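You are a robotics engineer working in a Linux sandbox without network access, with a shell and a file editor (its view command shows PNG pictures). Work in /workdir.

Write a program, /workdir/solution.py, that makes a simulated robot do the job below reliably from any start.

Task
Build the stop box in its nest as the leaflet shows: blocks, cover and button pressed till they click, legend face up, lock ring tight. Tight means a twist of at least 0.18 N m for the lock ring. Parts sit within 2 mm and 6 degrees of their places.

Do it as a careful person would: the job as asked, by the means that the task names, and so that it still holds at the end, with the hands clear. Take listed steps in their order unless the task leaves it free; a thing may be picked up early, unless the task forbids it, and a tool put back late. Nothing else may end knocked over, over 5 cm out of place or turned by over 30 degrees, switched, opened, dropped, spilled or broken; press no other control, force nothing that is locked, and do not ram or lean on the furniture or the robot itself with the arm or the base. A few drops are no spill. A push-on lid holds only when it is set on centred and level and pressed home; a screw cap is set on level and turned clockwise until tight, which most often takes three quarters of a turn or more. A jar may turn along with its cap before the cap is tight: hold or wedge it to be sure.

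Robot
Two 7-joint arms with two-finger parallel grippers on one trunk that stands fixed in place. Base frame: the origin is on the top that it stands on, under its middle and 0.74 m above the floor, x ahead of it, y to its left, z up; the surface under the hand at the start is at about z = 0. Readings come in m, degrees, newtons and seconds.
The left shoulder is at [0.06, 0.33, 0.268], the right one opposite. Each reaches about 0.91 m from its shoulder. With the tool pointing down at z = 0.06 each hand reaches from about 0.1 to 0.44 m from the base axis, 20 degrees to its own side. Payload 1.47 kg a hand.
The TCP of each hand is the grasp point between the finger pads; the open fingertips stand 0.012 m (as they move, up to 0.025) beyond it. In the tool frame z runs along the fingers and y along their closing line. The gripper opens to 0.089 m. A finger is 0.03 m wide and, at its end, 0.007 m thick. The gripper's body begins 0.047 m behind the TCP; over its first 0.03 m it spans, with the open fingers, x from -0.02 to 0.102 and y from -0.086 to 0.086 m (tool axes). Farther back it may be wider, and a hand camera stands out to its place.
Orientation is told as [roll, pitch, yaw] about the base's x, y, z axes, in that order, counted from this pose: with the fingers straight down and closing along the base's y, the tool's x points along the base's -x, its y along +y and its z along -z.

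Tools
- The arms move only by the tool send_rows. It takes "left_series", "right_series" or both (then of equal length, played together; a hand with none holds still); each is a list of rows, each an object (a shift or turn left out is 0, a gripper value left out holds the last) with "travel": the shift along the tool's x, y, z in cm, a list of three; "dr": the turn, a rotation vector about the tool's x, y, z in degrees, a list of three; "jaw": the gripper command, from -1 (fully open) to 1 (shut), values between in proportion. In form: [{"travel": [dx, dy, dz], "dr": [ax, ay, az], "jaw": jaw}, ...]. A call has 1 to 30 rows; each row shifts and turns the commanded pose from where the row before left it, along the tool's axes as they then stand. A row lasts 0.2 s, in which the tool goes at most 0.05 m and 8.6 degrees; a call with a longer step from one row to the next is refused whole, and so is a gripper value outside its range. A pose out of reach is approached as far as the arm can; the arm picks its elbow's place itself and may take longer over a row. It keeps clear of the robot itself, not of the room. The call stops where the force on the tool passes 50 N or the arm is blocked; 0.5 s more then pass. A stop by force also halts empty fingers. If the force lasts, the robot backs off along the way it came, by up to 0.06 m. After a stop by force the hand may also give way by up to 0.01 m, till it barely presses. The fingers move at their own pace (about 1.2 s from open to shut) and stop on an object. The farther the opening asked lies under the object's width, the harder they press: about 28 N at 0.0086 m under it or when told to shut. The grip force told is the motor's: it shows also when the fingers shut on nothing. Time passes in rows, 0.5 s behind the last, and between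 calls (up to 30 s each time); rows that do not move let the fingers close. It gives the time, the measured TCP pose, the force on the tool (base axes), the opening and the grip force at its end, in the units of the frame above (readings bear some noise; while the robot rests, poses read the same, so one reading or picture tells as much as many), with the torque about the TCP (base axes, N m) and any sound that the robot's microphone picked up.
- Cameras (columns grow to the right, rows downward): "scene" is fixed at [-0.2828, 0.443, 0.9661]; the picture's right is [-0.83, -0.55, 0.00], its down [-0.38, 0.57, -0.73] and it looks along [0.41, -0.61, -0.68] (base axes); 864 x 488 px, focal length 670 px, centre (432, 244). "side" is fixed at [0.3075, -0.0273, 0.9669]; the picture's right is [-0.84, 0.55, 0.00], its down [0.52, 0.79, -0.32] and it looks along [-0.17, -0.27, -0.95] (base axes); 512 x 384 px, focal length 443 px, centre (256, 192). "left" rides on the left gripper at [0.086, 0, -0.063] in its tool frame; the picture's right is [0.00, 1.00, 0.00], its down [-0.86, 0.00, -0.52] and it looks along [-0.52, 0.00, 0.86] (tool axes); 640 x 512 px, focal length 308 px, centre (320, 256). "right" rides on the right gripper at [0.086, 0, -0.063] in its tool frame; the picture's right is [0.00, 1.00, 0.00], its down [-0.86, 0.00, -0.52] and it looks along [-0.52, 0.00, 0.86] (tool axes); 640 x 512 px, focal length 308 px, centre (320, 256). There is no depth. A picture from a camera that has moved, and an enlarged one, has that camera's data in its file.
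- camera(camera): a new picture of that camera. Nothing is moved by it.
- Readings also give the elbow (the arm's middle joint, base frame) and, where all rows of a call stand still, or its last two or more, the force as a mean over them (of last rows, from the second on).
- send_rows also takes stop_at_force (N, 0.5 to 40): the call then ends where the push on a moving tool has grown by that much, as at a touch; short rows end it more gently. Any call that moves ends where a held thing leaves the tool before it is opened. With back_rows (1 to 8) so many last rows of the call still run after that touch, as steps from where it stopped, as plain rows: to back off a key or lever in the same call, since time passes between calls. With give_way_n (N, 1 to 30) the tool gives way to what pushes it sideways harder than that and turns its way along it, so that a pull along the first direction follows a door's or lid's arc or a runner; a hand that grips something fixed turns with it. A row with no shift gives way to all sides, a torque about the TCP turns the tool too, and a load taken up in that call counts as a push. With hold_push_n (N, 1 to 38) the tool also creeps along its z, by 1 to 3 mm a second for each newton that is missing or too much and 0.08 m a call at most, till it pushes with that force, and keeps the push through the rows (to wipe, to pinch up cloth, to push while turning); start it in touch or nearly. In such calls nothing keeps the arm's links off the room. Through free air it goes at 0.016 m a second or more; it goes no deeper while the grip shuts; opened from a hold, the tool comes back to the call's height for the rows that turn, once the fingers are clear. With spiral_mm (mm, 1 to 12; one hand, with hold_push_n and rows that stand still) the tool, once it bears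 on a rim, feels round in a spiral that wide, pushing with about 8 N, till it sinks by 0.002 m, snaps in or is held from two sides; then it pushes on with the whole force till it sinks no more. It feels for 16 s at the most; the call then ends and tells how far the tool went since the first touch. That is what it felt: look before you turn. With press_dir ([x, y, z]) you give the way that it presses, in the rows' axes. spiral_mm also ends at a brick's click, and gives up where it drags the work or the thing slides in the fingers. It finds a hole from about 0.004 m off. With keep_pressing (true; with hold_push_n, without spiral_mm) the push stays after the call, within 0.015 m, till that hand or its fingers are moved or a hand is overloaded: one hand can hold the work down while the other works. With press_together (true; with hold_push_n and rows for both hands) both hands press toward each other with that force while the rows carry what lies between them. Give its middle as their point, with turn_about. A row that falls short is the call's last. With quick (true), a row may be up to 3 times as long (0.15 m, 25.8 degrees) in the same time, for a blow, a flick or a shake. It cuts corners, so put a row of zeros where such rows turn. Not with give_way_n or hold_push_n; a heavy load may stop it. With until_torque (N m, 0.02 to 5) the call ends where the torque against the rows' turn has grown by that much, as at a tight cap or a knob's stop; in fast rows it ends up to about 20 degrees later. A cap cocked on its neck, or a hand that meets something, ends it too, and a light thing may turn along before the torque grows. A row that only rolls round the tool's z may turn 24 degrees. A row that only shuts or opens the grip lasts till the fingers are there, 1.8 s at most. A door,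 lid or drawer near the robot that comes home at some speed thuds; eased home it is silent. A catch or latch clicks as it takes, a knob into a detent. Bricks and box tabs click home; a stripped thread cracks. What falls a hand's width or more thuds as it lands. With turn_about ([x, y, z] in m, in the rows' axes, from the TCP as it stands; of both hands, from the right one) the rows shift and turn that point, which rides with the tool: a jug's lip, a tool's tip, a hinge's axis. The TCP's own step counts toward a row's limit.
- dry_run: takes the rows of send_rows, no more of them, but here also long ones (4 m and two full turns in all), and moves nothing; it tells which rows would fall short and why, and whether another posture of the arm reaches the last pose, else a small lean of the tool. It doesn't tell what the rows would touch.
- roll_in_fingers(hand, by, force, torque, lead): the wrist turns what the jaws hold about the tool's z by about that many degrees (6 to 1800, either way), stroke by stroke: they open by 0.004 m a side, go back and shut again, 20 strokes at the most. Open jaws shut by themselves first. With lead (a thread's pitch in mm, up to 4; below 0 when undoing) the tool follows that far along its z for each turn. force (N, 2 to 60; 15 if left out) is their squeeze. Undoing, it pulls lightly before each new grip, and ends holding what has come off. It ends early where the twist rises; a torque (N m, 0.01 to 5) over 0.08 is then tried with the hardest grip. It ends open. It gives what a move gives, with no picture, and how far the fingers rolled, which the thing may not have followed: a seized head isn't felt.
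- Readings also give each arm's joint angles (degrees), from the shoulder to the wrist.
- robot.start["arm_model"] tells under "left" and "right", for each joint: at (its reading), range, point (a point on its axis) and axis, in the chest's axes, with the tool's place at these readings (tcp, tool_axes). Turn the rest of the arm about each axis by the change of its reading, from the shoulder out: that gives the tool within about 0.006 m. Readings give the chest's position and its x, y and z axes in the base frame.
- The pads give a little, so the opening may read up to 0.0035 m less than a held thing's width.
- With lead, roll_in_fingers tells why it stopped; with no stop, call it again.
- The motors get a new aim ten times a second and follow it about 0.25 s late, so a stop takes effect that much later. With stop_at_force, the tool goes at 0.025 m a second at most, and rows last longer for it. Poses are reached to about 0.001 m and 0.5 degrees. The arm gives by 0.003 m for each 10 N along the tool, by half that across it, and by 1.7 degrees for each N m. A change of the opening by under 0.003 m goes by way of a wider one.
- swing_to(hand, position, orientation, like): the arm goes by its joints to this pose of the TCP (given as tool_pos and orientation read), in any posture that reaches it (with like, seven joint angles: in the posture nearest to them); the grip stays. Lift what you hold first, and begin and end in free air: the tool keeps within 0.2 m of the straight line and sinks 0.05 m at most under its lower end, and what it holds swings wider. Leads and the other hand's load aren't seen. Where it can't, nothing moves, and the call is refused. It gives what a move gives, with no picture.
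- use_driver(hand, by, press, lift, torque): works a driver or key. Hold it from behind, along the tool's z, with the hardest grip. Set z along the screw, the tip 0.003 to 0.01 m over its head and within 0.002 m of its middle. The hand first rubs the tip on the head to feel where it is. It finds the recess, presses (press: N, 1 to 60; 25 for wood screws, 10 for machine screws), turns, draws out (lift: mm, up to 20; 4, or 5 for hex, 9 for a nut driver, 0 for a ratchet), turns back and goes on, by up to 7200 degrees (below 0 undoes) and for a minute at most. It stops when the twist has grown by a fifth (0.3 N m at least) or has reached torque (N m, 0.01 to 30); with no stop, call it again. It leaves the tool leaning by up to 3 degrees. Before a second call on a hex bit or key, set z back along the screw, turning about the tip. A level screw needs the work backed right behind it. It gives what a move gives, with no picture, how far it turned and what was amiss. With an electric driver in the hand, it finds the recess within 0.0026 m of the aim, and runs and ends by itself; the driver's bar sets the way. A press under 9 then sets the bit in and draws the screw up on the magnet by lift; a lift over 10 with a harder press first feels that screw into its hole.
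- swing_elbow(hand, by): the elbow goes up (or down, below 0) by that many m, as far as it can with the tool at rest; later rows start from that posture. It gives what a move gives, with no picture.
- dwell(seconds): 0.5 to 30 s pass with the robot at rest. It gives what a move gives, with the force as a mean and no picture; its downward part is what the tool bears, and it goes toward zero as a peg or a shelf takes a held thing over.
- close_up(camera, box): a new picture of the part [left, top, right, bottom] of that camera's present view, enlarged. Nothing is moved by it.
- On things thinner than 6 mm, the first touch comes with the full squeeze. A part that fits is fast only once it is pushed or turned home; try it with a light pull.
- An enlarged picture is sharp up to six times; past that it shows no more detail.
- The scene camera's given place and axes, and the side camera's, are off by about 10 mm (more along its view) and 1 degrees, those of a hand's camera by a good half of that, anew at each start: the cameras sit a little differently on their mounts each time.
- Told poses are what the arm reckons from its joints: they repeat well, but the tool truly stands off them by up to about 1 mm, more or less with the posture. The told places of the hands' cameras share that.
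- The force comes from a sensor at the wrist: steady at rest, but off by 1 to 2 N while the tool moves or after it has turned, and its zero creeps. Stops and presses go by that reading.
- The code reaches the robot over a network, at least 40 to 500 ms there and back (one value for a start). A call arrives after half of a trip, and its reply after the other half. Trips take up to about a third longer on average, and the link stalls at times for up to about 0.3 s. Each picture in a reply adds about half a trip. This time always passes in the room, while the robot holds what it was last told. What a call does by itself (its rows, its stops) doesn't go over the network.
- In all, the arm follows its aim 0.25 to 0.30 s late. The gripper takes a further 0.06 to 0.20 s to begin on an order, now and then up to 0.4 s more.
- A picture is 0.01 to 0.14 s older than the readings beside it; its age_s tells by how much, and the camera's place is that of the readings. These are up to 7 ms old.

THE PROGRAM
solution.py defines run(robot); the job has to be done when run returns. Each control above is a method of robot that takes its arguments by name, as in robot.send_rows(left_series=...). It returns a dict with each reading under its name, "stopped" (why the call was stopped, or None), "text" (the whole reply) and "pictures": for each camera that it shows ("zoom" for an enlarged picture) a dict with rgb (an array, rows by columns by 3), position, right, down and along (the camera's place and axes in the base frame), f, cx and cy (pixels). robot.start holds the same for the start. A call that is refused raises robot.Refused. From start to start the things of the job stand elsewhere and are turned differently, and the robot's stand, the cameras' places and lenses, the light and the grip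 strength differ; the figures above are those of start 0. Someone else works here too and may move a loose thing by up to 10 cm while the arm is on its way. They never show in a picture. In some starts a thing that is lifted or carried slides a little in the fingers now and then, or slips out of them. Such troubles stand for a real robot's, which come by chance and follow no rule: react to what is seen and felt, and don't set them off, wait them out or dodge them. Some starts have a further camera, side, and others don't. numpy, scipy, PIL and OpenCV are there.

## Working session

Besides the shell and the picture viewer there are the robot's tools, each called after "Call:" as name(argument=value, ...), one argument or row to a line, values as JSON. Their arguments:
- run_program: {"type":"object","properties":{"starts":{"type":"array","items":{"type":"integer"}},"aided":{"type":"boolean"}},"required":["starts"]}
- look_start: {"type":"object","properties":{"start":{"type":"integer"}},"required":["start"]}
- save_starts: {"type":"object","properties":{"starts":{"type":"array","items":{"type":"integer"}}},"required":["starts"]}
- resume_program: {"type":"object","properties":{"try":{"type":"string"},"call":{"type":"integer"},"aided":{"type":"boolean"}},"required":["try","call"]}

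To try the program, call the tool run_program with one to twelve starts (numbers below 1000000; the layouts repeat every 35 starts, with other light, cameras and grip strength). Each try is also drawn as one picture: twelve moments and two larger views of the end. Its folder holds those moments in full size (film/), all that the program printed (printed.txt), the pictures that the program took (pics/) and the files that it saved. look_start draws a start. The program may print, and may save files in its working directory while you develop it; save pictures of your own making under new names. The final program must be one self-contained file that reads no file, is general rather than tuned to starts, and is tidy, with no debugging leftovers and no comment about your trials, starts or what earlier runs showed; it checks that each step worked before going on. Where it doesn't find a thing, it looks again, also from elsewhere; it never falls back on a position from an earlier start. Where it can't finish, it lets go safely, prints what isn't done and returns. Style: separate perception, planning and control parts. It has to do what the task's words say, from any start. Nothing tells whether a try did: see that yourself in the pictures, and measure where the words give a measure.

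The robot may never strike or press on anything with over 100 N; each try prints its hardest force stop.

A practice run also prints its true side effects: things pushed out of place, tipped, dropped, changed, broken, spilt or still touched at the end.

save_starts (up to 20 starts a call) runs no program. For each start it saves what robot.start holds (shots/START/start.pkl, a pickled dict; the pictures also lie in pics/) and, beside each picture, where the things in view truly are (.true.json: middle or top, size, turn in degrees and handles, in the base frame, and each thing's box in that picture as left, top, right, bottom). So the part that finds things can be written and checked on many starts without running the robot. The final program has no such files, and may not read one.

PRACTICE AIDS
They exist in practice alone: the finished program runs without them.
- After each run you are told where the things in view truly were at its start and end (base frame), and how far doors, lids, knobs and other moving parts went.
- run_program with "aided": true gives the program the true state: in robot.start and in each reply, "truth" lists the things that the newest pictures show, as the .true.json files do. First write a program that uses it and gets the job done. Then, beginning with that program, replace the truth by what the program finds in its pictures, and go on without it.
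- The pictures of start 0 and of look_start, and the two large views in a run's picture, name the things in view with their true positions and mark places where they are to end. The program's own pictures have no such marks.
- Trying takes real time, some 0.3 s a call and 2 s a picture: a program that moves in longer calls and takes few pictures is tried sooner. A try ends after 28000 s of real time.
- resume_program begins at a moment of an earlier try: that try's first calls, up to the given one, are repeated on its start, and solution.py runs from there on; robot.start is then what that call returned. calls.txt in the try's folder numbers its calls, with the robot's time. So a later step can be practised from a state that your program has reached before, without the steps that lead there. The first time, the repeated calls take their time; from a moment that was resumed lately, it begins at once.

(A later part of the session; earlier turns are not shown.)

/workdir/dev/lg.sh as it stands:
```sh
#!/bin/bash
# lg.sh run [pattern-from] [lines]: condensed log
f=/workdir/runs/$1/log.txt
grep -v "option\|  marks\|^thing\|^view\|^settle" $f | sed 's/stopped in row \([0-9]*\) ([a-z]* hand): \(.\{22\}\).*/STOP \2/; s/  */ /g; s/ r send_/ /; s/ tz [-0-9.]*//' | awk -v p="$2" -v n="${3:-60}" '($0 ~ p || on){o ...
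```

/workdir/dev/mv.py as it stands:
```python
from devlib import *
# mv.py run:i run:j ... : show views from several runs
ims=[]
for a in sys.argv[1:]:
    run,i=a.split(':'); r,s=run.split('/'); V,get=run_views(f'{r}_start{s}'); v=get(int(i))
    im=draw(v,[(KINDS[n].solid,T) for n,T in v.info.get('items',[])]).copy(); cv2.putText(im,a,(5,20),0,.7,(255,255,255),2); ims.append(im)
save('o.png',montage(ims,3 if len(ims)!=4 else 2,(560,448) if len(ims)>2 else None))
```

```bash
cd /workdir; grep -h "torque grew" runs/034_start{17,38,51,46,19,20}/log.txt | grep " 9 \[" | sed 's/.*F \(\[[^]]*\]\) tz \([-0-9.]*\).*stopped in row \([0-9]*\).*/\2 r\3/' | tr '\n' ';'; echo; sed -n '525,560p;586,600p;636,640p;659,662p;683,686p;709,716p;737,745p' runs/034_start31/log.txt | grep -v "option\|marks" | cut -c1-330 | sed 's/  */ /g'; grep "^LEAD" runs/034_start31/log.txt
```

```text
0.04 r3;0.05 r4;0.08 r4;0.04 r3;0.05 r3;0.04 r3;0.05 r3;0.04 r3;0.04 r3;0.06 r3;0.04 r3;0.02 r4;0.04 r4;0.05 r3;0.1 r4;0.06 r3;-0.02 r9;-0.06 r9;-0.11 r9;0.02 r4;-0.03 r4;0.02 r2;
 540.0 r send_ 1 [322.4 -40.9 75.8 165.1] F [ 0.1 -0.9 -0.2] tz 0.0 gap 63.6 0.0 J [ 1 1 145 -117]
 542.7 r send_ 10 [322.4 -40.9 26.2 165.1] F [0.1 0. 0.1] tz -0.01 gap 63.6 0.1 J [ 9 1 146 -117]
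 545.1 r send_ 9 [322.6 -40.9 19.6 165.1] F [0.1 0. 0.3] tz 0.01 gap 63.6 0.5 J [ 10 1 146 -117] stopped in row 8 (right hand): the force on the tool changed by as much as was asked; the commanded pose now l
 546.6 r send_ 1 [322.9 -40.2 21. 165.1] F [-0.4 -1. 2.8] tz 0.0 gap 57.6 27.1 J [ 10 1 145 -117]
 547.9 r send_ 3 [322.2 -40.8 25.5 165.1] F [ 0. 0. -0.1] tz 0.0 gap 57.6 26.6 J [ 9 1 146 -117]
 549.4 r send_ 4 [322.3 -41.2 75.9 165.1] F [ 0. -0.1 -0.5] tz 0.0 gap 57.6 26.7 J [ 1 2 145 -117]
 550.8 r send_ 3 [322. -41.5 150.5 165.1] F [0.1 0.3 0. ] tz -0.01 gap 57.6 27.3 J [ -9 2 140 -118]
 554.9 r swing 0 [ 233.2 -166. 150.3 0.1] F [-0.1 0.6 -0.4] tz 0.01 gap 57.6 26.5 J [-45 0 167 44]
 556.0 r send_ 1 [ 232.5 -165.5 132.4 0.2] F [ 0. 0.4 -0.4] tz 0.01 gap 57.6 26.9 J [-43 0 169 44]
 557.3 r send_ 3 [ 232.5 -165.4 117. 0.2] F [ 0.1 0.3 -0.1] tz 0.0 gap 57.6 27.1 J [-40 0 170 44]
view 53
view 54
fit legend [-0.16 -0.24 -0.31 -0.03 0.1 -0. ] 0.99
box [-0.34 -0.44 -0. ] yaw 0.1 [1.]
truth legend err [-0.5 -0.18 -0.24] yaw 0.1 tilt 0 lean 0.2 [0.096, 0.099]
AIMERR legend part [-0.5 0.18 0.24] box [-0.38 0.25] rel [0.13 0.07]
 560.1 r dwell 0 [ 232.6 -165.4 117.2 0.2] F [0.1 0.2 0. ] tz 0.0 gap 57.6 27.1 J [-40 0 170 44]
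 561.0 r send_ 1 [ 232.6 -165.3 117.2 0.2] F [-0.1 0.1 -0.1] tz 0.0 gap 57.6 26.7 J [-40 0 170 44]
 565.7 r send_ 19 [ 232.6 -165.4 83.3 0.2] F [-0.3 -0.3 0.5] tz -0.01 gap 57.6 27.2 J [-34 0 173 43] stopped in row 19 (right hand): the force on the tool changed by as much as was asked; the commanded pose now 
insert [0 0] short by 0.6
 567.0 r send_ 1 [ 232.6 -165.4 83.2 0.2] F [-0.2 -0.3 0.1] tz 0.0 gap 69.6 0.1 J [-34 0 173 43]
 568.3 r send_ 3 [ 232.1 -165.5 127.4 0.2] F [-0.1 0.1 -0.1] tz 0.0 gap 69.6 0.0 J [-42 1 170 43]
view 55
truth legend err [-0.01 -0.71 -0.55] yaw 0.1 tilt 0 lean 0.0 [0.062, 0.065]
fit legend [-2.51 0.17 -2.05 -0. 0. 0. ] 0.0
MISHAP the legend is not seen on its seat
LEAD legend [ 232.99 -165.71 63.45]
 569.9 r send_ 1 [ 232.4 -165.7 150.1 0.2] F [-0.4 -0.1 -0.3] tz -0.01 gap 69.6 0.1 J [-45 1 167 43]
 571.2 r send_ 1 [ 232.7 -165.8 150.2 0.2] F [ 0.2 -0.2 -0.3] tz 0.0 gap 88.8 0.0 J [-45 1 167 43]
 574.1 r swing 0 [ 232.9 -153.3 152.4 -90.2] F [-0.3 -0.2 -0.1] tz 0.0 gap 88.8 0.1 J [-36 3 160 142]
view 56
 577.6 r swing 0 [ 222.1 -171.6 152.4 30. ] F [-0.2 0.4 0. ] tz -0.01 gap 88.8 0.0 J [-59 -8 174 24]
view 57
 581.7 r swing 0 [ 243.9 -172.2 152.5 150.1] F [-0.1 -0.5 0.2] tz -0.02 gap 88.8 0.1 J [ -40 -1 163 -119]
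view 58
 588.8 r swing 0 [ 209.1 -179.4 262. 30.2] F [-0.1 -0.2 -0.3] tz 0.0 gap 88.8 0.0 J [-65 1 158 17]
view 59
 591.2 r swing 0 [161.3 -40.7 371.9 120.3] F [ 0.1 -0.6 0. ] tz 0.01 gap 88.8 0.2 J [-17 2 110 -39]
view 60
 593.3 r swing 0 [ 249.9 -149.8 380.6 45.1] F [-0.3 0.2 0. ] tz -0.02 gap 88.8 0.1 J [-58 0 140 -3]
view 61
 595.4 r swing 0 [ 360.7 -230.1 380.1 -0.3] F [-0.1 -0.3 -0.7] tz 0.01 gap 88.8 0.1 J [-30 0 120 19]
view 62
 597.3 r swing 0 [400.1 -49.5 380.3 35. ] F [0. 0.1 0.2] tz -0.01 gap 88.8 0.1 J [-22 1 120 6]
view 63
 599.8 r swing 0 [ 299.9 -400.3 379.6 -9.9] F [-0.3 0.4 -0.1] tz -0.01 gap 88.8 0.1 J [-54 0 136 -7]
view 64
 603.4 r swing 0 [340.5 59.1 380.3 19.8] F [0. 0. 0.] tz 0.0 gap 88.8 0.0 J [ 1 4 90 34]
view 65
 606.3 r swing 0 [200.8 119.7 379.7 69.9] F [-0.2 0.1 0.1] tz -0.01 gap 88.8 0.0 J [-16 2 115 3]
LEAD legend [417.46 -81.69 39. ]
 634.7 r swing 0 [ 341.2 -126.2 228.9 30. ] F [-0.1 0.1 0.1] tz -0.01 gap 88.8 0.1 J [-43 0 162 11]
view 73
 637.7 r swing 0 [333.9 -32.6 247.4 150.4] F [ 0.2 -0.8 -0.2] tz 0.04 gap 88.8 0.0 J [-14 2 131 -78]
view 74
LEAD legend [427.74 54.51 39. ]
 646.1 r swing 0 [351.3 10.4 229.4 30. ] F [-0.2 0.5 0. ] tz -0.03 gap 88.8 0.0 J [-18 2 144 34]
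view 76
 647.7 r swing 0 [260.8 11.8 229.9 29.9] F [-0.3 0.3 0.2] tz -0.02 gap 88.8 0.0 J [-28 2 150 49]
LEAD legend [526.99 -65.63 3. ]
LEAD legend [ 499.45 -269.65 3. ]
LEAD legend [ -98.55 -790.4 3. ]
 659.5 r send_ 7 [ 330.6 54.5 399.5 -179.9] F [ 0.2 -0.5 -0.1] tz 0.02 gap 88.8 0.0 J [ -11 4 106 -111]
LEAD legend [ 541.09 -160.29 35. ]
LEAD legend [-411.66 -508.66 3. ]
 679.8 r swing 0 [-411.8 -521.3 199.8 89.9] F [ 0.4 -1.1 0.2] tz -0.01 gap 88.8 0.0 J [ 12 -3 107 118]
 681.7 r send_ 5 [-412.2 -521.4 91.7 90. ] F [ 0.2 -1.1 0.6] tz 0.0 gap 88.8 0.1 J [ 20 -3 114 120]
view 81
 683.4 r send_ 3 [-412. -520.8 149.5 90. ] F [ 0.4 -1.1 -0.1] tz 0.0 gap 88.8 0.0 J [ 15 -4 111 119]
 686.8 r swing 0 [-400.6 -502.6 149.4 -150.1] F [ 0. -0.4 0.3] tz -0.01 gap 88.8 0.1 J [ 5 -2 127 -12]
 688.3 r send_ 3 [-401. -502.9 91.9 -150.2] F [ 0. -0.6 -0.2] tz -0.01 gap 88.8 0.1 J [ 12 -8 130 -14]
locate legend 0.53 flat 0.28 [-438.35 -487.6 59.6 ] lean 174.2 180.0
LEAD legend [-160.2 -14.05 39. ]
 704.0 r send_ 13 [-422.7 -502.1 399.7 -30.1] F [-0.4 0. -0.7] tz 0.0 gap 88.8 0.0 J [ 15 -12 69 -134]
refused 2 [-338.93 -12.07 400. -0. ] [149.12 40.98 0. 28.25 -16.79 131.33 140.27]
 708.0 r swing 0 [ 524.3 -463.5 419.9 -19. ] F [-3.3 -0.3 2.1] tz 0.02 gap 88.8 0.0 J [21 -1 56 3] stopped (right hand): the force on the tool passed its limit at 84 N (the readings are from after the stop); t
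 713.5 r swing 0 [-244.9 35.3 400.5 150. ] F [ 0.1 -0.7 0. ] tz 0.04 gap 88.8 0.1 J [ 30 4 46 -19]
 716.0 r send_ 7 [-244. 34.4 247.2 150. ] F [ 0.1 -0.4 -0.3] tz 0.01 gap 88.8 0.2 J [ 21 3 85 -15]
view 84
 718.0 r swing 0 [-244.8 -63.1 247.3 -149.9] F [-0.1 -0.8 0. ] tz 0.02 gap 88.8 0.1 J [ -4 8 119 -53]
LEAD cover [287.86   0.69  15.  ]
LEAD cover [286.94  -1.23  15.  ]
LEAD legend [ 232.99 -165.71   63.45]
LEAD legend [238.07 -25.4   15.  ]
LEAD legend [336.11 -63.52  15.  ]
LEAD legend [ 232.99 -165.71   63.45]
LEAD legend [ 620.56 -105.06    3.  ]
LEAD legend [ 593.6  -303.76    3.  ]
LEAD legend [ 400.38 -212.79   35.  ]
LEAD legend [417.46 -81.69  39.  ]
LEAD legend [427.74  54.51  39.  ]
LEAD legend [526.99 -65.63   3.  ]
LEAD legend [ 499.45 -269.65    3.  ]
LEAD legend [ -98.55 -790.4     3.  ]
LEAD legend [ 541.09 -160.29   35.  ]
LEAD legend [-411.66 -508.66    3.  ]
LEAD legend [-160.2   -14.05   39.  ]
LEAD legend [-158.55 -502.46    3.  ]
LEAD legend [ -97.78 -848.69    3.  ]
LEAD legend [-267.11 -576.15    3.  ]
LEAD legend [ -78.54 -817.97    3.  ]
LEAD legend [-276.19 -507.35    3.  ]
LEAD legend [508.86 -10.91   3.  ]
LEAD legend [ -78.94 -610.68    3.  ]
LEAD legend [-199.01 -554.41    3.  ]
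LEAD ring [200.55 -63.78  15.  ]
```

```bash
cd /workdir; grep -h "^AIMERR" runs/034_*/log.txt | python3 -c "
import sys,re,numpy as np
np.set_printoptions(precision=2,suppress=True)
D={}
for l in sys.stdin:
    n=l.split(' part')[0].split()[-1]; v=[float(x) for x in re.findall(r'-?\d+\.?\d*',l)]; D.setdefault(n,[]).append(v)
for n,v in D.items():
    v=np.array(v); print(n,len(v),'median',np.median(v,0),'\n     mad',1.48*np.median(abs(v-np.median(v,0)),0), 'max rel',abs(v[:,5:]).max(0))
"; grep -h "^extra weight" runs/034_*/log.txt | awk '{printf "%s ",$3}'; echo; for d in runs/034_*; do echo -n "$d: "; grep "^STEP\|^insert\|^ENG" $d/log.txt | awk '/^STEP/{printf " |%s", substr($NF,1,2)} /^insert/{printf " %s",$NF} /^ENG/{printf " ENG%s",$NF}'; echo; done
```

```text
block 38 median [ 0.37 -0.07 -0.23  0.24 -0.23  0.04 -0.06] 
     mad [0.44 0.41 0.21 0.59 0.51 0.53 0.38] max rel [1.66 0.96]
gland 13 median [ 0.11  0.08 -0.36  0.38  0.29  0.51  0.32] 
     mad [0.77 0.52 0.38 0.38 0.55 0.55 0.34] max rel [1.19 0.67]
cover 12 median [-0.52 -0.02 -2.93  0.55 -0.03  1.04 -0.02] 
     mad [0.67 0.66 0.31 0.42 0.48 0.38 0.39] max rel [1.48 0.76]
legend 12 median [ 0.11 -0.46 -0.26  0.03 -0.06  0.    0.41] 
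     mad [0.4  0.44 0.37 0.55 0.17 0.3  0.27] max rel [0.58 0.87]
ring 12 median [ 0.17  0.05 -0.46  0.    0.09 -0.18 -0.  ] 
     mad [0.55 0.51 0.38 0.47 0.22 0.54 0.48] max rel [1.32 0.76]
button 15 median [-0.49  0.1  -0.55 -0.01 -0.14  0.36 -0.08] 
     mad [0.3  0.37 0.7  0.3  0.38 0.31 0.46] max rel [1.06 0.56]
-0.20 -0.20 0.20 0.10 0.40 -0.20 0.00 0.00 0.50 0.30 0.30 0.10 0.30 0.30 0.10 -0.30 -0.10 0.30 1.00 -0.10 0.00 0.10 0.90 -0.50 -0.60 0.20 0.10 0.00 -0.20 0.10 0.20 0.70 -0.20 0.10 0.00 0.10 0.00 0.10 0.00 -0.30 -0.10 0.00 0.40 -0.30 -0.20 -0.60 -0.10 0.10 0.30 0.10 -0.10 
runs/034_start17:  |bl 0.7 |bl 1.2 |bl 0.6 |gl 13.5 |co 4.7 1.6 |le 3.7 |ri 0.6
runs/034_start19:  |bl 1.1 |bl 0.8 |bl 0.5 |gl 13.6 |co 1.2 |le 12.4 4.0 |ri 0.6 |bu 3.4
runs/034_start20:  |bl 1.0 |bl 1.5 |bl 0.8 |gl 13.5 |co 1.0 |le 3.6 |ri 0.9 |bu 9.9 9.1 10.6 10.1 3.7
runs/034_start31:  |bl 0.8 |bl 0.5 |bl 0.8 |gl 19.3 19.6 13.2 |co 0.7 |le 0.6 |ri 0.5 |bu 10.3 9.5 9.6 9.3 3.8
runs/034_start32:  |bl 0.5 |bl 0.4 |bl 6.0 6.0 6.2 6.9 0.6 |gl 13.4 |co 1.5 |le 12.4 3.8 |ri 0.3 |bu 10.0 2.7
runs/034_start34:  |bl 1.0 |bl 6.4 ENG0.7 |bl 6.5 8.5 6.2 6.9 ENG0.8 |gl 13.3 |co 4.8 1.1 |le 4.4 |ri 0.6 |bu 9.7 3.3
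runs/034_start36:  |bl 0.5 |bl 0.2 |bl 0.2 |gl 13.2 |co 0.9 |le 12.5 3.3 |ri 0.2 |bu 9.7 8.5 9.4 9.4 3.0
runs/034_start38:  |bl 0.8 |bl 1.5 |bl 1.0 |gl 19.5 12.7 |co 1.1 |le 0.4 |ri 0.5 |bu 9.6 3.7
runs/034_start46:  |bl 0.6 |bl 0.2 |bl 0.8 |gl 21.3 13.0 |co 4.1 1.3 |le 4.4 |ri 0.1 |bu 9.8 8.9 10.2 9.8 2.8
runs/034_start49:  |bl 1.2 |bl 1.2 |bl 1.0 |gl 21.0 19.7 19.4 19.4 13.3 |co 5.2 0.9 |le 3.7 |ri 0.4 |bu 2.6
runs/034_start51:  |bl 1.2 |bl 1.3 |bl 7.3 7.4 1.0 |gl 21.3 13.1 |co 5.0 1.3 |le 4.0 |ri 0.3 |bu 3.0
runs/034_start66:  |bl 0.4 |bl 0.9 |bl 7.8 7.5 0.8 |gl 19.2 14.1 |co 1.1 |le 2.2 |ri 0.6 |bu 10.0 2.9
```

```bash
cd /workdir; for d in runs/034_*; do awk -v d=${d:14} '/^STEP/{s=$NF} /^insert/{i=$NF} /dwell/{p=q; q=$0} /send_/{m=$0} /^extra weight/{ if ($3>0.35||$3<-0.35) {print d, s, "short",i,"extra",$3; print "    ",p; print "    ",q}}' $d/log.txt; done | sed 's/  */ /g; s/J \[.*//' | head -50; cd dev; python3 mv.py 034/31:55 034/31:57
```

```text
20 button short 10.6 extra 0.40
 746.9 r dwell 0 [ 333.9 -364.8 122.5 -0.7] F [-0.6 0.1 0.3] tz 0.0 gap 39.6 20.3 
 750.2 r dwell 0 [ 333.9 -364.9 125.5 -0.7] F [ 0.2 -0.1 -0.4] tz 0.0 gap 39.6 20.5 
31 button short 10.3 extra 0.50
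 1075.0 r dwell 0 [ 233.7 -165. 121.1 44.7] F [-0.5 -0.2 0. ] tz 0.01 gap 39.1 22.7 
 1078.1 r dwell 0 [ 233.7 -165. 123.9 44.7] F [ 0.1 0.2 -0.5] tz 0.0 gap 39.1 22.3 
34 block short 6.4 extra 1.00
 407.0 r dwell 0 [ 333.5 -371.2 70.8 -90.2] F [-0.7 -0.3 -0.5] tz 0.01 gap 34.1 20.9 
 410.4 r dwell 0 [ 332.7 -370.6 73.7 -90.3] F [ 0.2 -0.3 -0.9] tz -0.01 gap 34.1 20.8 
34 block short 6.9 extra 0.90
 490.3 r dwell 0 [ 334. -387.6 71. -89.6] F [-0.3 -0.9 0.3] tz 0.0 gap 34.1 21.2 
 493.7 r dwell 0 [ 334. -387.4 74.2 -89.6] F [ 0.4 -0.8 -0.2] tz 0.02 gap 34.1 20.2 
34 cover short 4.8 extra -0.50
 595.0 r dwell 0 [ 333.2 -364.7 65.2 0.2] F [-1.5 0.1 -0.2] tz 0.0 gap 68.0 19.7 
 598.4 r dwell 0 [ 333.1 -364.5 68.8 0.2] F [-0.3 0.7 -0.3] tz 0.0 gap 68.0 19.9 
34 button short 9.7 extra -0.60
 847.8 r dwell 0 [ 332.9 -365.1 121.9 -0.5] F [-0.3 -0.1 0.3] tz 0.01 gap 39.6 19.6 
 851.2 r dwell 0 [ 332.8 -365.1 124.8 -0.5] F [-0.2 0.1 -0.1] tz 0.0 gap 39.6 19.7 
38 button short 9.6 extra 0.70
 614.0 r dwell 0 [ 282.4 -115.8 121.1 44.4] F [ 0.1 0. -0.5] tz 0.0 gap 40.1 24.3 
 617.1 r dwell 0 [ 282.2 -115.8 123.9 44.4] F [ 0.3 0. -0.8] tz -0.01 gap 40.1 24.5 
49 cover short 5.2 extra 0.40
 403.3 r dwell 0 [ 234.2 -164.5 65.9 0.2] F [-0.6 0.2 -0.3] tz -0.01 gap 68.0 21.1 
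 406.5 r dwell 0 [ 233.9 -164.8 68.8 0.2] F [ 0. -0.3 -0.9] tz 0.0 gap 68.0 21.2 
51 gland short 21.3 extra -0.60
 213.5 r dwell 0 [ 283.4 -154.2 69.8 90.1] F [ 0.6 -0.1 -0.3] tz 0.0 gap 26.1 26.0 
 216.5 r dwell 0 [ 283.3 -154.3 72.1 90.1] F [0.4 0. 0.2] tz 0.0 gap 26.1 26.0 
```

View /workdir/tmp/o.png

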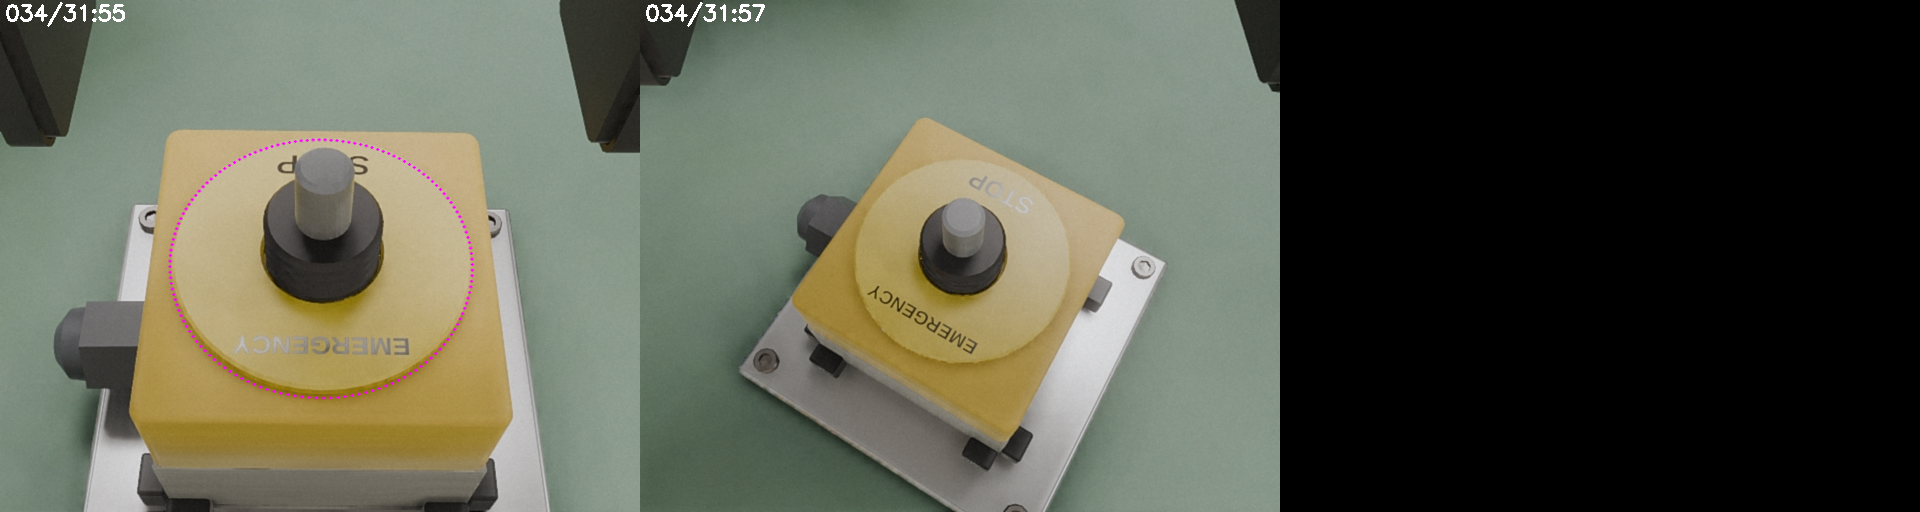

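```bash
cd /workdir; grep -n "84 N" runs/034_start31/log.txt | cut -c1-60; grep -n "swing_to" runs/034_start31/calls.txt | awk -F: '{print}' | awk '$0 ~ /70[0-9]\./' | cut -c1-260; ls runs/034_start31/film; python3 -c "
import cv2,glob,numpy as np
f=sorted(glob.glob('runs/034_start31/film/*.png')); print(f)
ims=[cv2.resize(cv2.imread(x),(864,488)) for x in (f[0],f[7])]
cv2.imwrite('tmp/o.png',np.hstack(ims))"
```

```text
741:    708.0 r swing 0 [ 524.3 -463.5  419.9  -19. ] F [-3.
445:445 708.0 s swing_to
00_0s.png
01_42s.png
02_80s.png
03_130s.png
04_190s.png
05_267s.png
06_368s.png
07_509s.png
08_666s.png
09_830s.png
10_971s.png
11_1123s.png
['runs/034_start31/film/00_0s.png', 'runs/034_start31/film/01_42s.png', 'runs/034_start31/film/02_80s.png', 'runs/034_start31/film/03_130s.png', 'runs/034_start31/film/04_190s.png', 'runs/034_start31/film/05_267s.png', 'runs/034_start31/film/06_368s.png', 'runs/034_start31/film/07_509s.png', 'runs/034_start31/film/08_666s.png', 'runs/034_start31/film/09_830s.png', 'runs/034_start31/film/10_971s.png', 'runs/034_start31/film/11_1123s.png']
```

View /workdir/tmp/o.png

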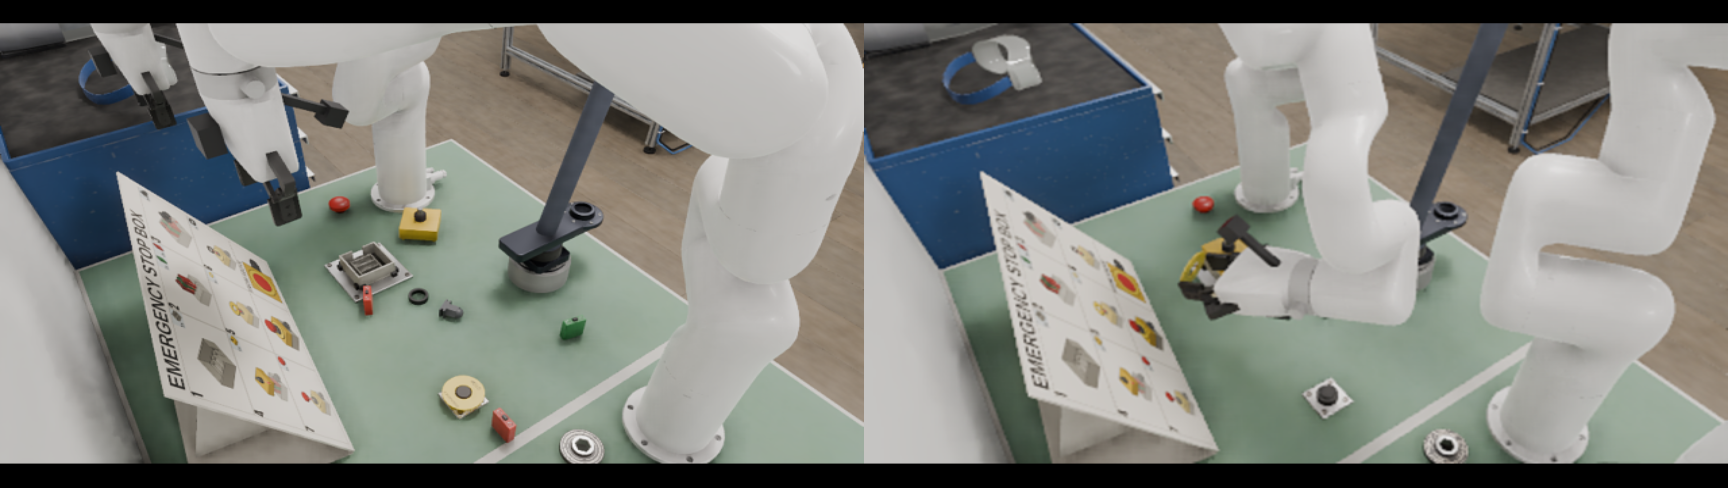

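```bash
cd /workdir; grep -n -B14 "MISHAP the hand did not" runs/034_start34/log.txt | grep -v "option\|marks" | cut -c1-420 | sed 's/  */ /g'; echo; grep -B12 -A3 "MISHAP the fingers" runs/034_start46/log.txt | cut -c1-170 | sed 's/  */ /g'; grep "^locate" runs/034_start46/log.txt; dev/lg.sh 034_start19 "^STEP gland" 34
```

```text
257-settle red block 0.91 [0. 0.]
258-fit red block [ 0.26 0.73 0. 0. -0. -0.25] 1.0
259-truth red block err [-0.74 0.35 0. ] yaw 0.3 tilt 0 lean 0.0 [0.0, 0.044]
260- 271.6 r dwell 0 [192.2 150.2 109.5 78.5] F [0.5 0.3 0.4] tz -0.02 gap 48.8 0.1 J [ 14 3 120 -3]
261- 272.7 r send_ 1 [192.2 150.2 109.5 78.5] F [0.3 0.5 0.4] tz -0.01 gap 48.8 0.0 J [ 14 3 120 -3]
262- 276.0 r send_ 12 [192.6 149.8 54.2 78.5] F [ 0. -0.3 -0.1] tz 0.0 gap 48.8 0.1 J [ 20 3 122 -2]
263- 277.6 r send_ 1 [192.6 149.7 54.2 78.5] F [ 0.1 -0.4 0.5] tz 0.01 gap 34.1 20.6 J [ 20 3 122 -2]
264- 278.9 r send_ 2 [192.6 149.7 59.2 78.5] F [ 0.1 -0.1 -0.4] tz -0.02 gap 34.1 20.8 J [ 20 4 122 -2]
265- 280.6 r send_ 4 [192.5 150.3 109.6 78.5] F [ 0.3 -0.1 0.1] tz -0.01 gap 34.1 21.3 J [ 14 4 120 -3]
266- 281.9 r send_ 2 [192.6 150. 150.1 78.5] F [ 0.4 0. -0.6] tz -0.01 gap 34.1 20.8 J [ 10 5 118 -3]
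267-refused 2 [109.21 116.5 150. 78.23] [ 83.72 1.87 0. 128.44 0. 49.7 5.48]
268- 283.4 r swing 0 [149.2 135. 151.1 78.5] F [ 0.2 -0.1 -0.2] tz -0.01 gap 34.1 20.8 J [ 6 7 123 2]
269-refused 1 [109.21 116.5 150. 78.23] [ 83.72 1.87 0. 128.44 0. 49.7 5.48]
270-refused 0 [129.11 126.22 150.81 78.36] [ 81.46 3.98 0. 125.72 -0.23 50.35 3.25]
271:MISHAP the hand did not get over the box

 249.8 r swing 0 [ 283.1 -114.4 150.5 66. ] F [ 0.6 -0.3 0.2] tz 0.0 gap 41.2 0.1 J [-26 1 155 -23]
 251.2 r send_ 3 [ 283.2 -113.9 89.8 65.9] F [ 0.4 -0.2 0.4] tz -0.01 gap 41.2 0.0 J [-17 2 160 -22]
view 24
settle gland 0.89 [-1. 2.]
fit gland [-0.16 -0.04 0. 0. -0. -0.42] 0.86
truth gland err [1.03 0.54 0.35] yaw -0.4 tilt 0 lean 0.0 [0.0, 0.021]
 254.3 r dwell 0 [ 283. -113.8 89.9 66. ] F [ 0. -0.3 0.3] tz 0.0 gap 41.2 0.1 J [-17 2 160 -22]
 255.2 r send_ 1 [ 281.5 -114.5 89.8 65.4] F [ 0.1 -0.2 0.2] tz 0.0 gap 41.2 0.1 J [-17 2 160 -22]
 258.3 r send_ 12 [ 280.9 -114.1 34.3 65.4] F [ 0.5 -0.1 -0.2] tz 0.01 gap 41.2 0.1 J [ -5 3 162 -22]
 259.5 r send_ 1 [ 280.9 -114.1 34.3 65.4] F [ 0.5 -0.3 -0.2] tz 0.0 gap 16.0 0.1 J [ -5 2 162 -22]
 260.8 r send_ 1 [ 280.9 -114.1 34.2 65.4] F [ 0.4 -0.1 -0.3] tz 0.01 gap 41.2 0.1 J [ -5 2 162 -22]
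 262.3 r send_ 4 [ 281.6 -114.3 89.9 65.4] F [0.3 0.1 0.2] tz 0.0 gap 41.2 0.2 J [-17 2 160 -22]
MISHAP the fingers did not get hold of the gland
LEAD gland [ 279.03 -117.46 15. ]
 263.9 r send_ 3 [ 280.9 -114.4 150.2 65.4] F [ 0. -0.2 -0.3] tz 0.0 gap 41.2 0.1 J [-26 2 156 -22]
 265.3 r send_ 1 [ 281. -114.3 150.1 65.4] F [ 0. 0. -0.5] tz 0.0 gap 88.4 0.0 J [-26 2 156 -22]
locate gland 0.85 flat 0.77 [ 361.84 -121.57   23.25] lean 58.3 90.0
locate gland 1.71 flat 1.72 [ 369.67 -119.52   10.53] lean 0.2 0.0
STEP gland
GRASP gland right [ 352.89 -229.38 0. -30. ] lean 0 tool [ 360.25 -233.63 34.3 150. ] tilt 0 26.2 41.2 True cost -13
 188.6  2 [ 333. -387.4 150.5 -89.7] F [ 0.1 -0.2 0.1] gap 44.1 0.0 J [-33 1 160 77]
 190.1  1 [ 333. -387.3 150.3 -89.7] F [ 0. -0.1 0.2] gap 40.8 0.0 J [-33 1 160 77]
 195.0 r swing 0 [ 359.8 -233.5 150.2 150. ] F [ 0.3 -0.3 -0.2] gap 40.8 0.1 J [ -24 -1 154 -132]
 196.3  3 [ 359.4 -234.1 89. 149.9] F [-0.1 -0.3 -0.1] gap 40.8 0.0 J [ -16 -1 159 -132]
fit gland [-0.23 0.44 0. 0. 0. 1.87] 0.87
truth gland err [ 0.27 -0.06 0.35] yaw -0.1 tilt 0 lean 0.0 [0.0, 0.021]
 199.3 r dwell 0 [ 359.9 -233.9 89.2 149.9] F [ 0. -0.1 0.1] gap 40.8 0.2 J [ -16 -1 159 -132]
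 200.2  1 [ 359.2 -235.2 89. 151.6] F [ 0. -0.1 -0.2] gap 40.8 0.0 J [ -16 -1 159 -133]
 203.3  12 [ 358.8 -235.3 34.5 151.6] F [-0.1 -0.1 0. ] gap 40.8 0.1 J [ -4 -2 161 -134]
 204.7  1 [ 358.5 -235.4 34.1 152.1] F [-0.2 0. 0.1] gap 26.1 25.9 J [ -4 -2 161 -134]
 205.8  2 [ 359.2 -235.3 39.6 152.1] F [-0.1 0. -0.3] gap 26.1 26.2 J [ -6 -2 161 -134]
 207.2  4 [ 359.1 -235.2 89.7 152.1] F [ 0. 0.1 -0.2] gap 26.1 26.1 J [ -16 -2 159 -134]
 208.5  3 [ 358.8 -235.3 150.6 152.1] F [-0.3 0.3 -0.2] gap 26.1 26.0 J [ -25 -2 154 -134]
 210.0 r swing 0 [ 333.1 -405.7 149.6 89.9] F [0.1 0.3 0.3] gap 26.1 25.7 J [ -32 -1 160 -105]
 211.2  2 [ 332.8 -404.9 115. 90. ] F [ 0. 0.2 -0.1] gap 26.1 25.9 J [ -28 -1 163 -105]
 212.6  4 [ 333.8 -405.3 100.5 90. ] F [ 0.1 0.1 -0.1] gap 26.1 25.9 J [ -25 -1 164 -105]
fit gland [-0.07 0.06 -0.89 0.03 0.21 -0.16] 0.87
box [-0.33 -0.05 -0. ] yaw 0.0 [0.74 0. 0.99 1. 1. ]
truth gland err [-0.06 -0.41 0.62] yaw -0.9 tilt 0 lean 0.4 [0.067, 0.087]
AIMERR gland part [-0.41 -0.06 -0.62] box [0.1 0.39] rel [0.51 0.45]
 215.1 r dwell 0 [ 333.8 -405.3 100.7 90. ] F [ 0.2 0.1 -0.2] gap 26.1 26.3 J [ -25 -1 164 -105]
 216.0  1 [ 333.8 -405.3 100.7 90. ] F [ 0.3 0. -0.2] gap 26.1 25.9 J [ -25 -1 164 -105]
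 220.9  20 [ 333.4 -405.3 61.3 90. ] F [ 0.1 -0.1 0.4] gap 26.1 25.6 J [ -17 -2 166 -105] STOP the force on the tool 
insert [0 0] short by 13.6
 222.1  1 [ 333.3 -405.3 61.2 90. ] F [-0.1 0.1 0.1] gap 34.5 0.1 J [ -17 -2 166 -105]
 223.7  4 [ 333.4 -405.2 111.1 89.9] F [ 0.1 0. -0.1] gap 34.5 0.1 J [ -27 -1 163 -104]
 225.2  1 [ 333.5 -405.1 111.1 90. ] F [ 0. 0.1 -0.1] gap 0.0 20.5 J [ -27 -1 163 -104]
 227.1  5 [ 333.2 -406. 79.3 89.5] F [ 0.2 -0.6 0.1] gap 0.0 20.1 J [ -20 -2 165 -104]
 232.0  30 [ 333.8 -406.2 60. 89.5] F [-0.2 0.3 0.7] gap 0.0 22.3 J [ -16 -2 166 -104] STOP the force on the tool 
press 3 at 0.6
 233.6  13 [ 333.8 -406.3 60. 89.5] F [-0.2 0.1 0.4] gap 0.0 21.9 J [ -16 -2 166 -104] STOP the force on the tool 
press 6 at 0.6
```

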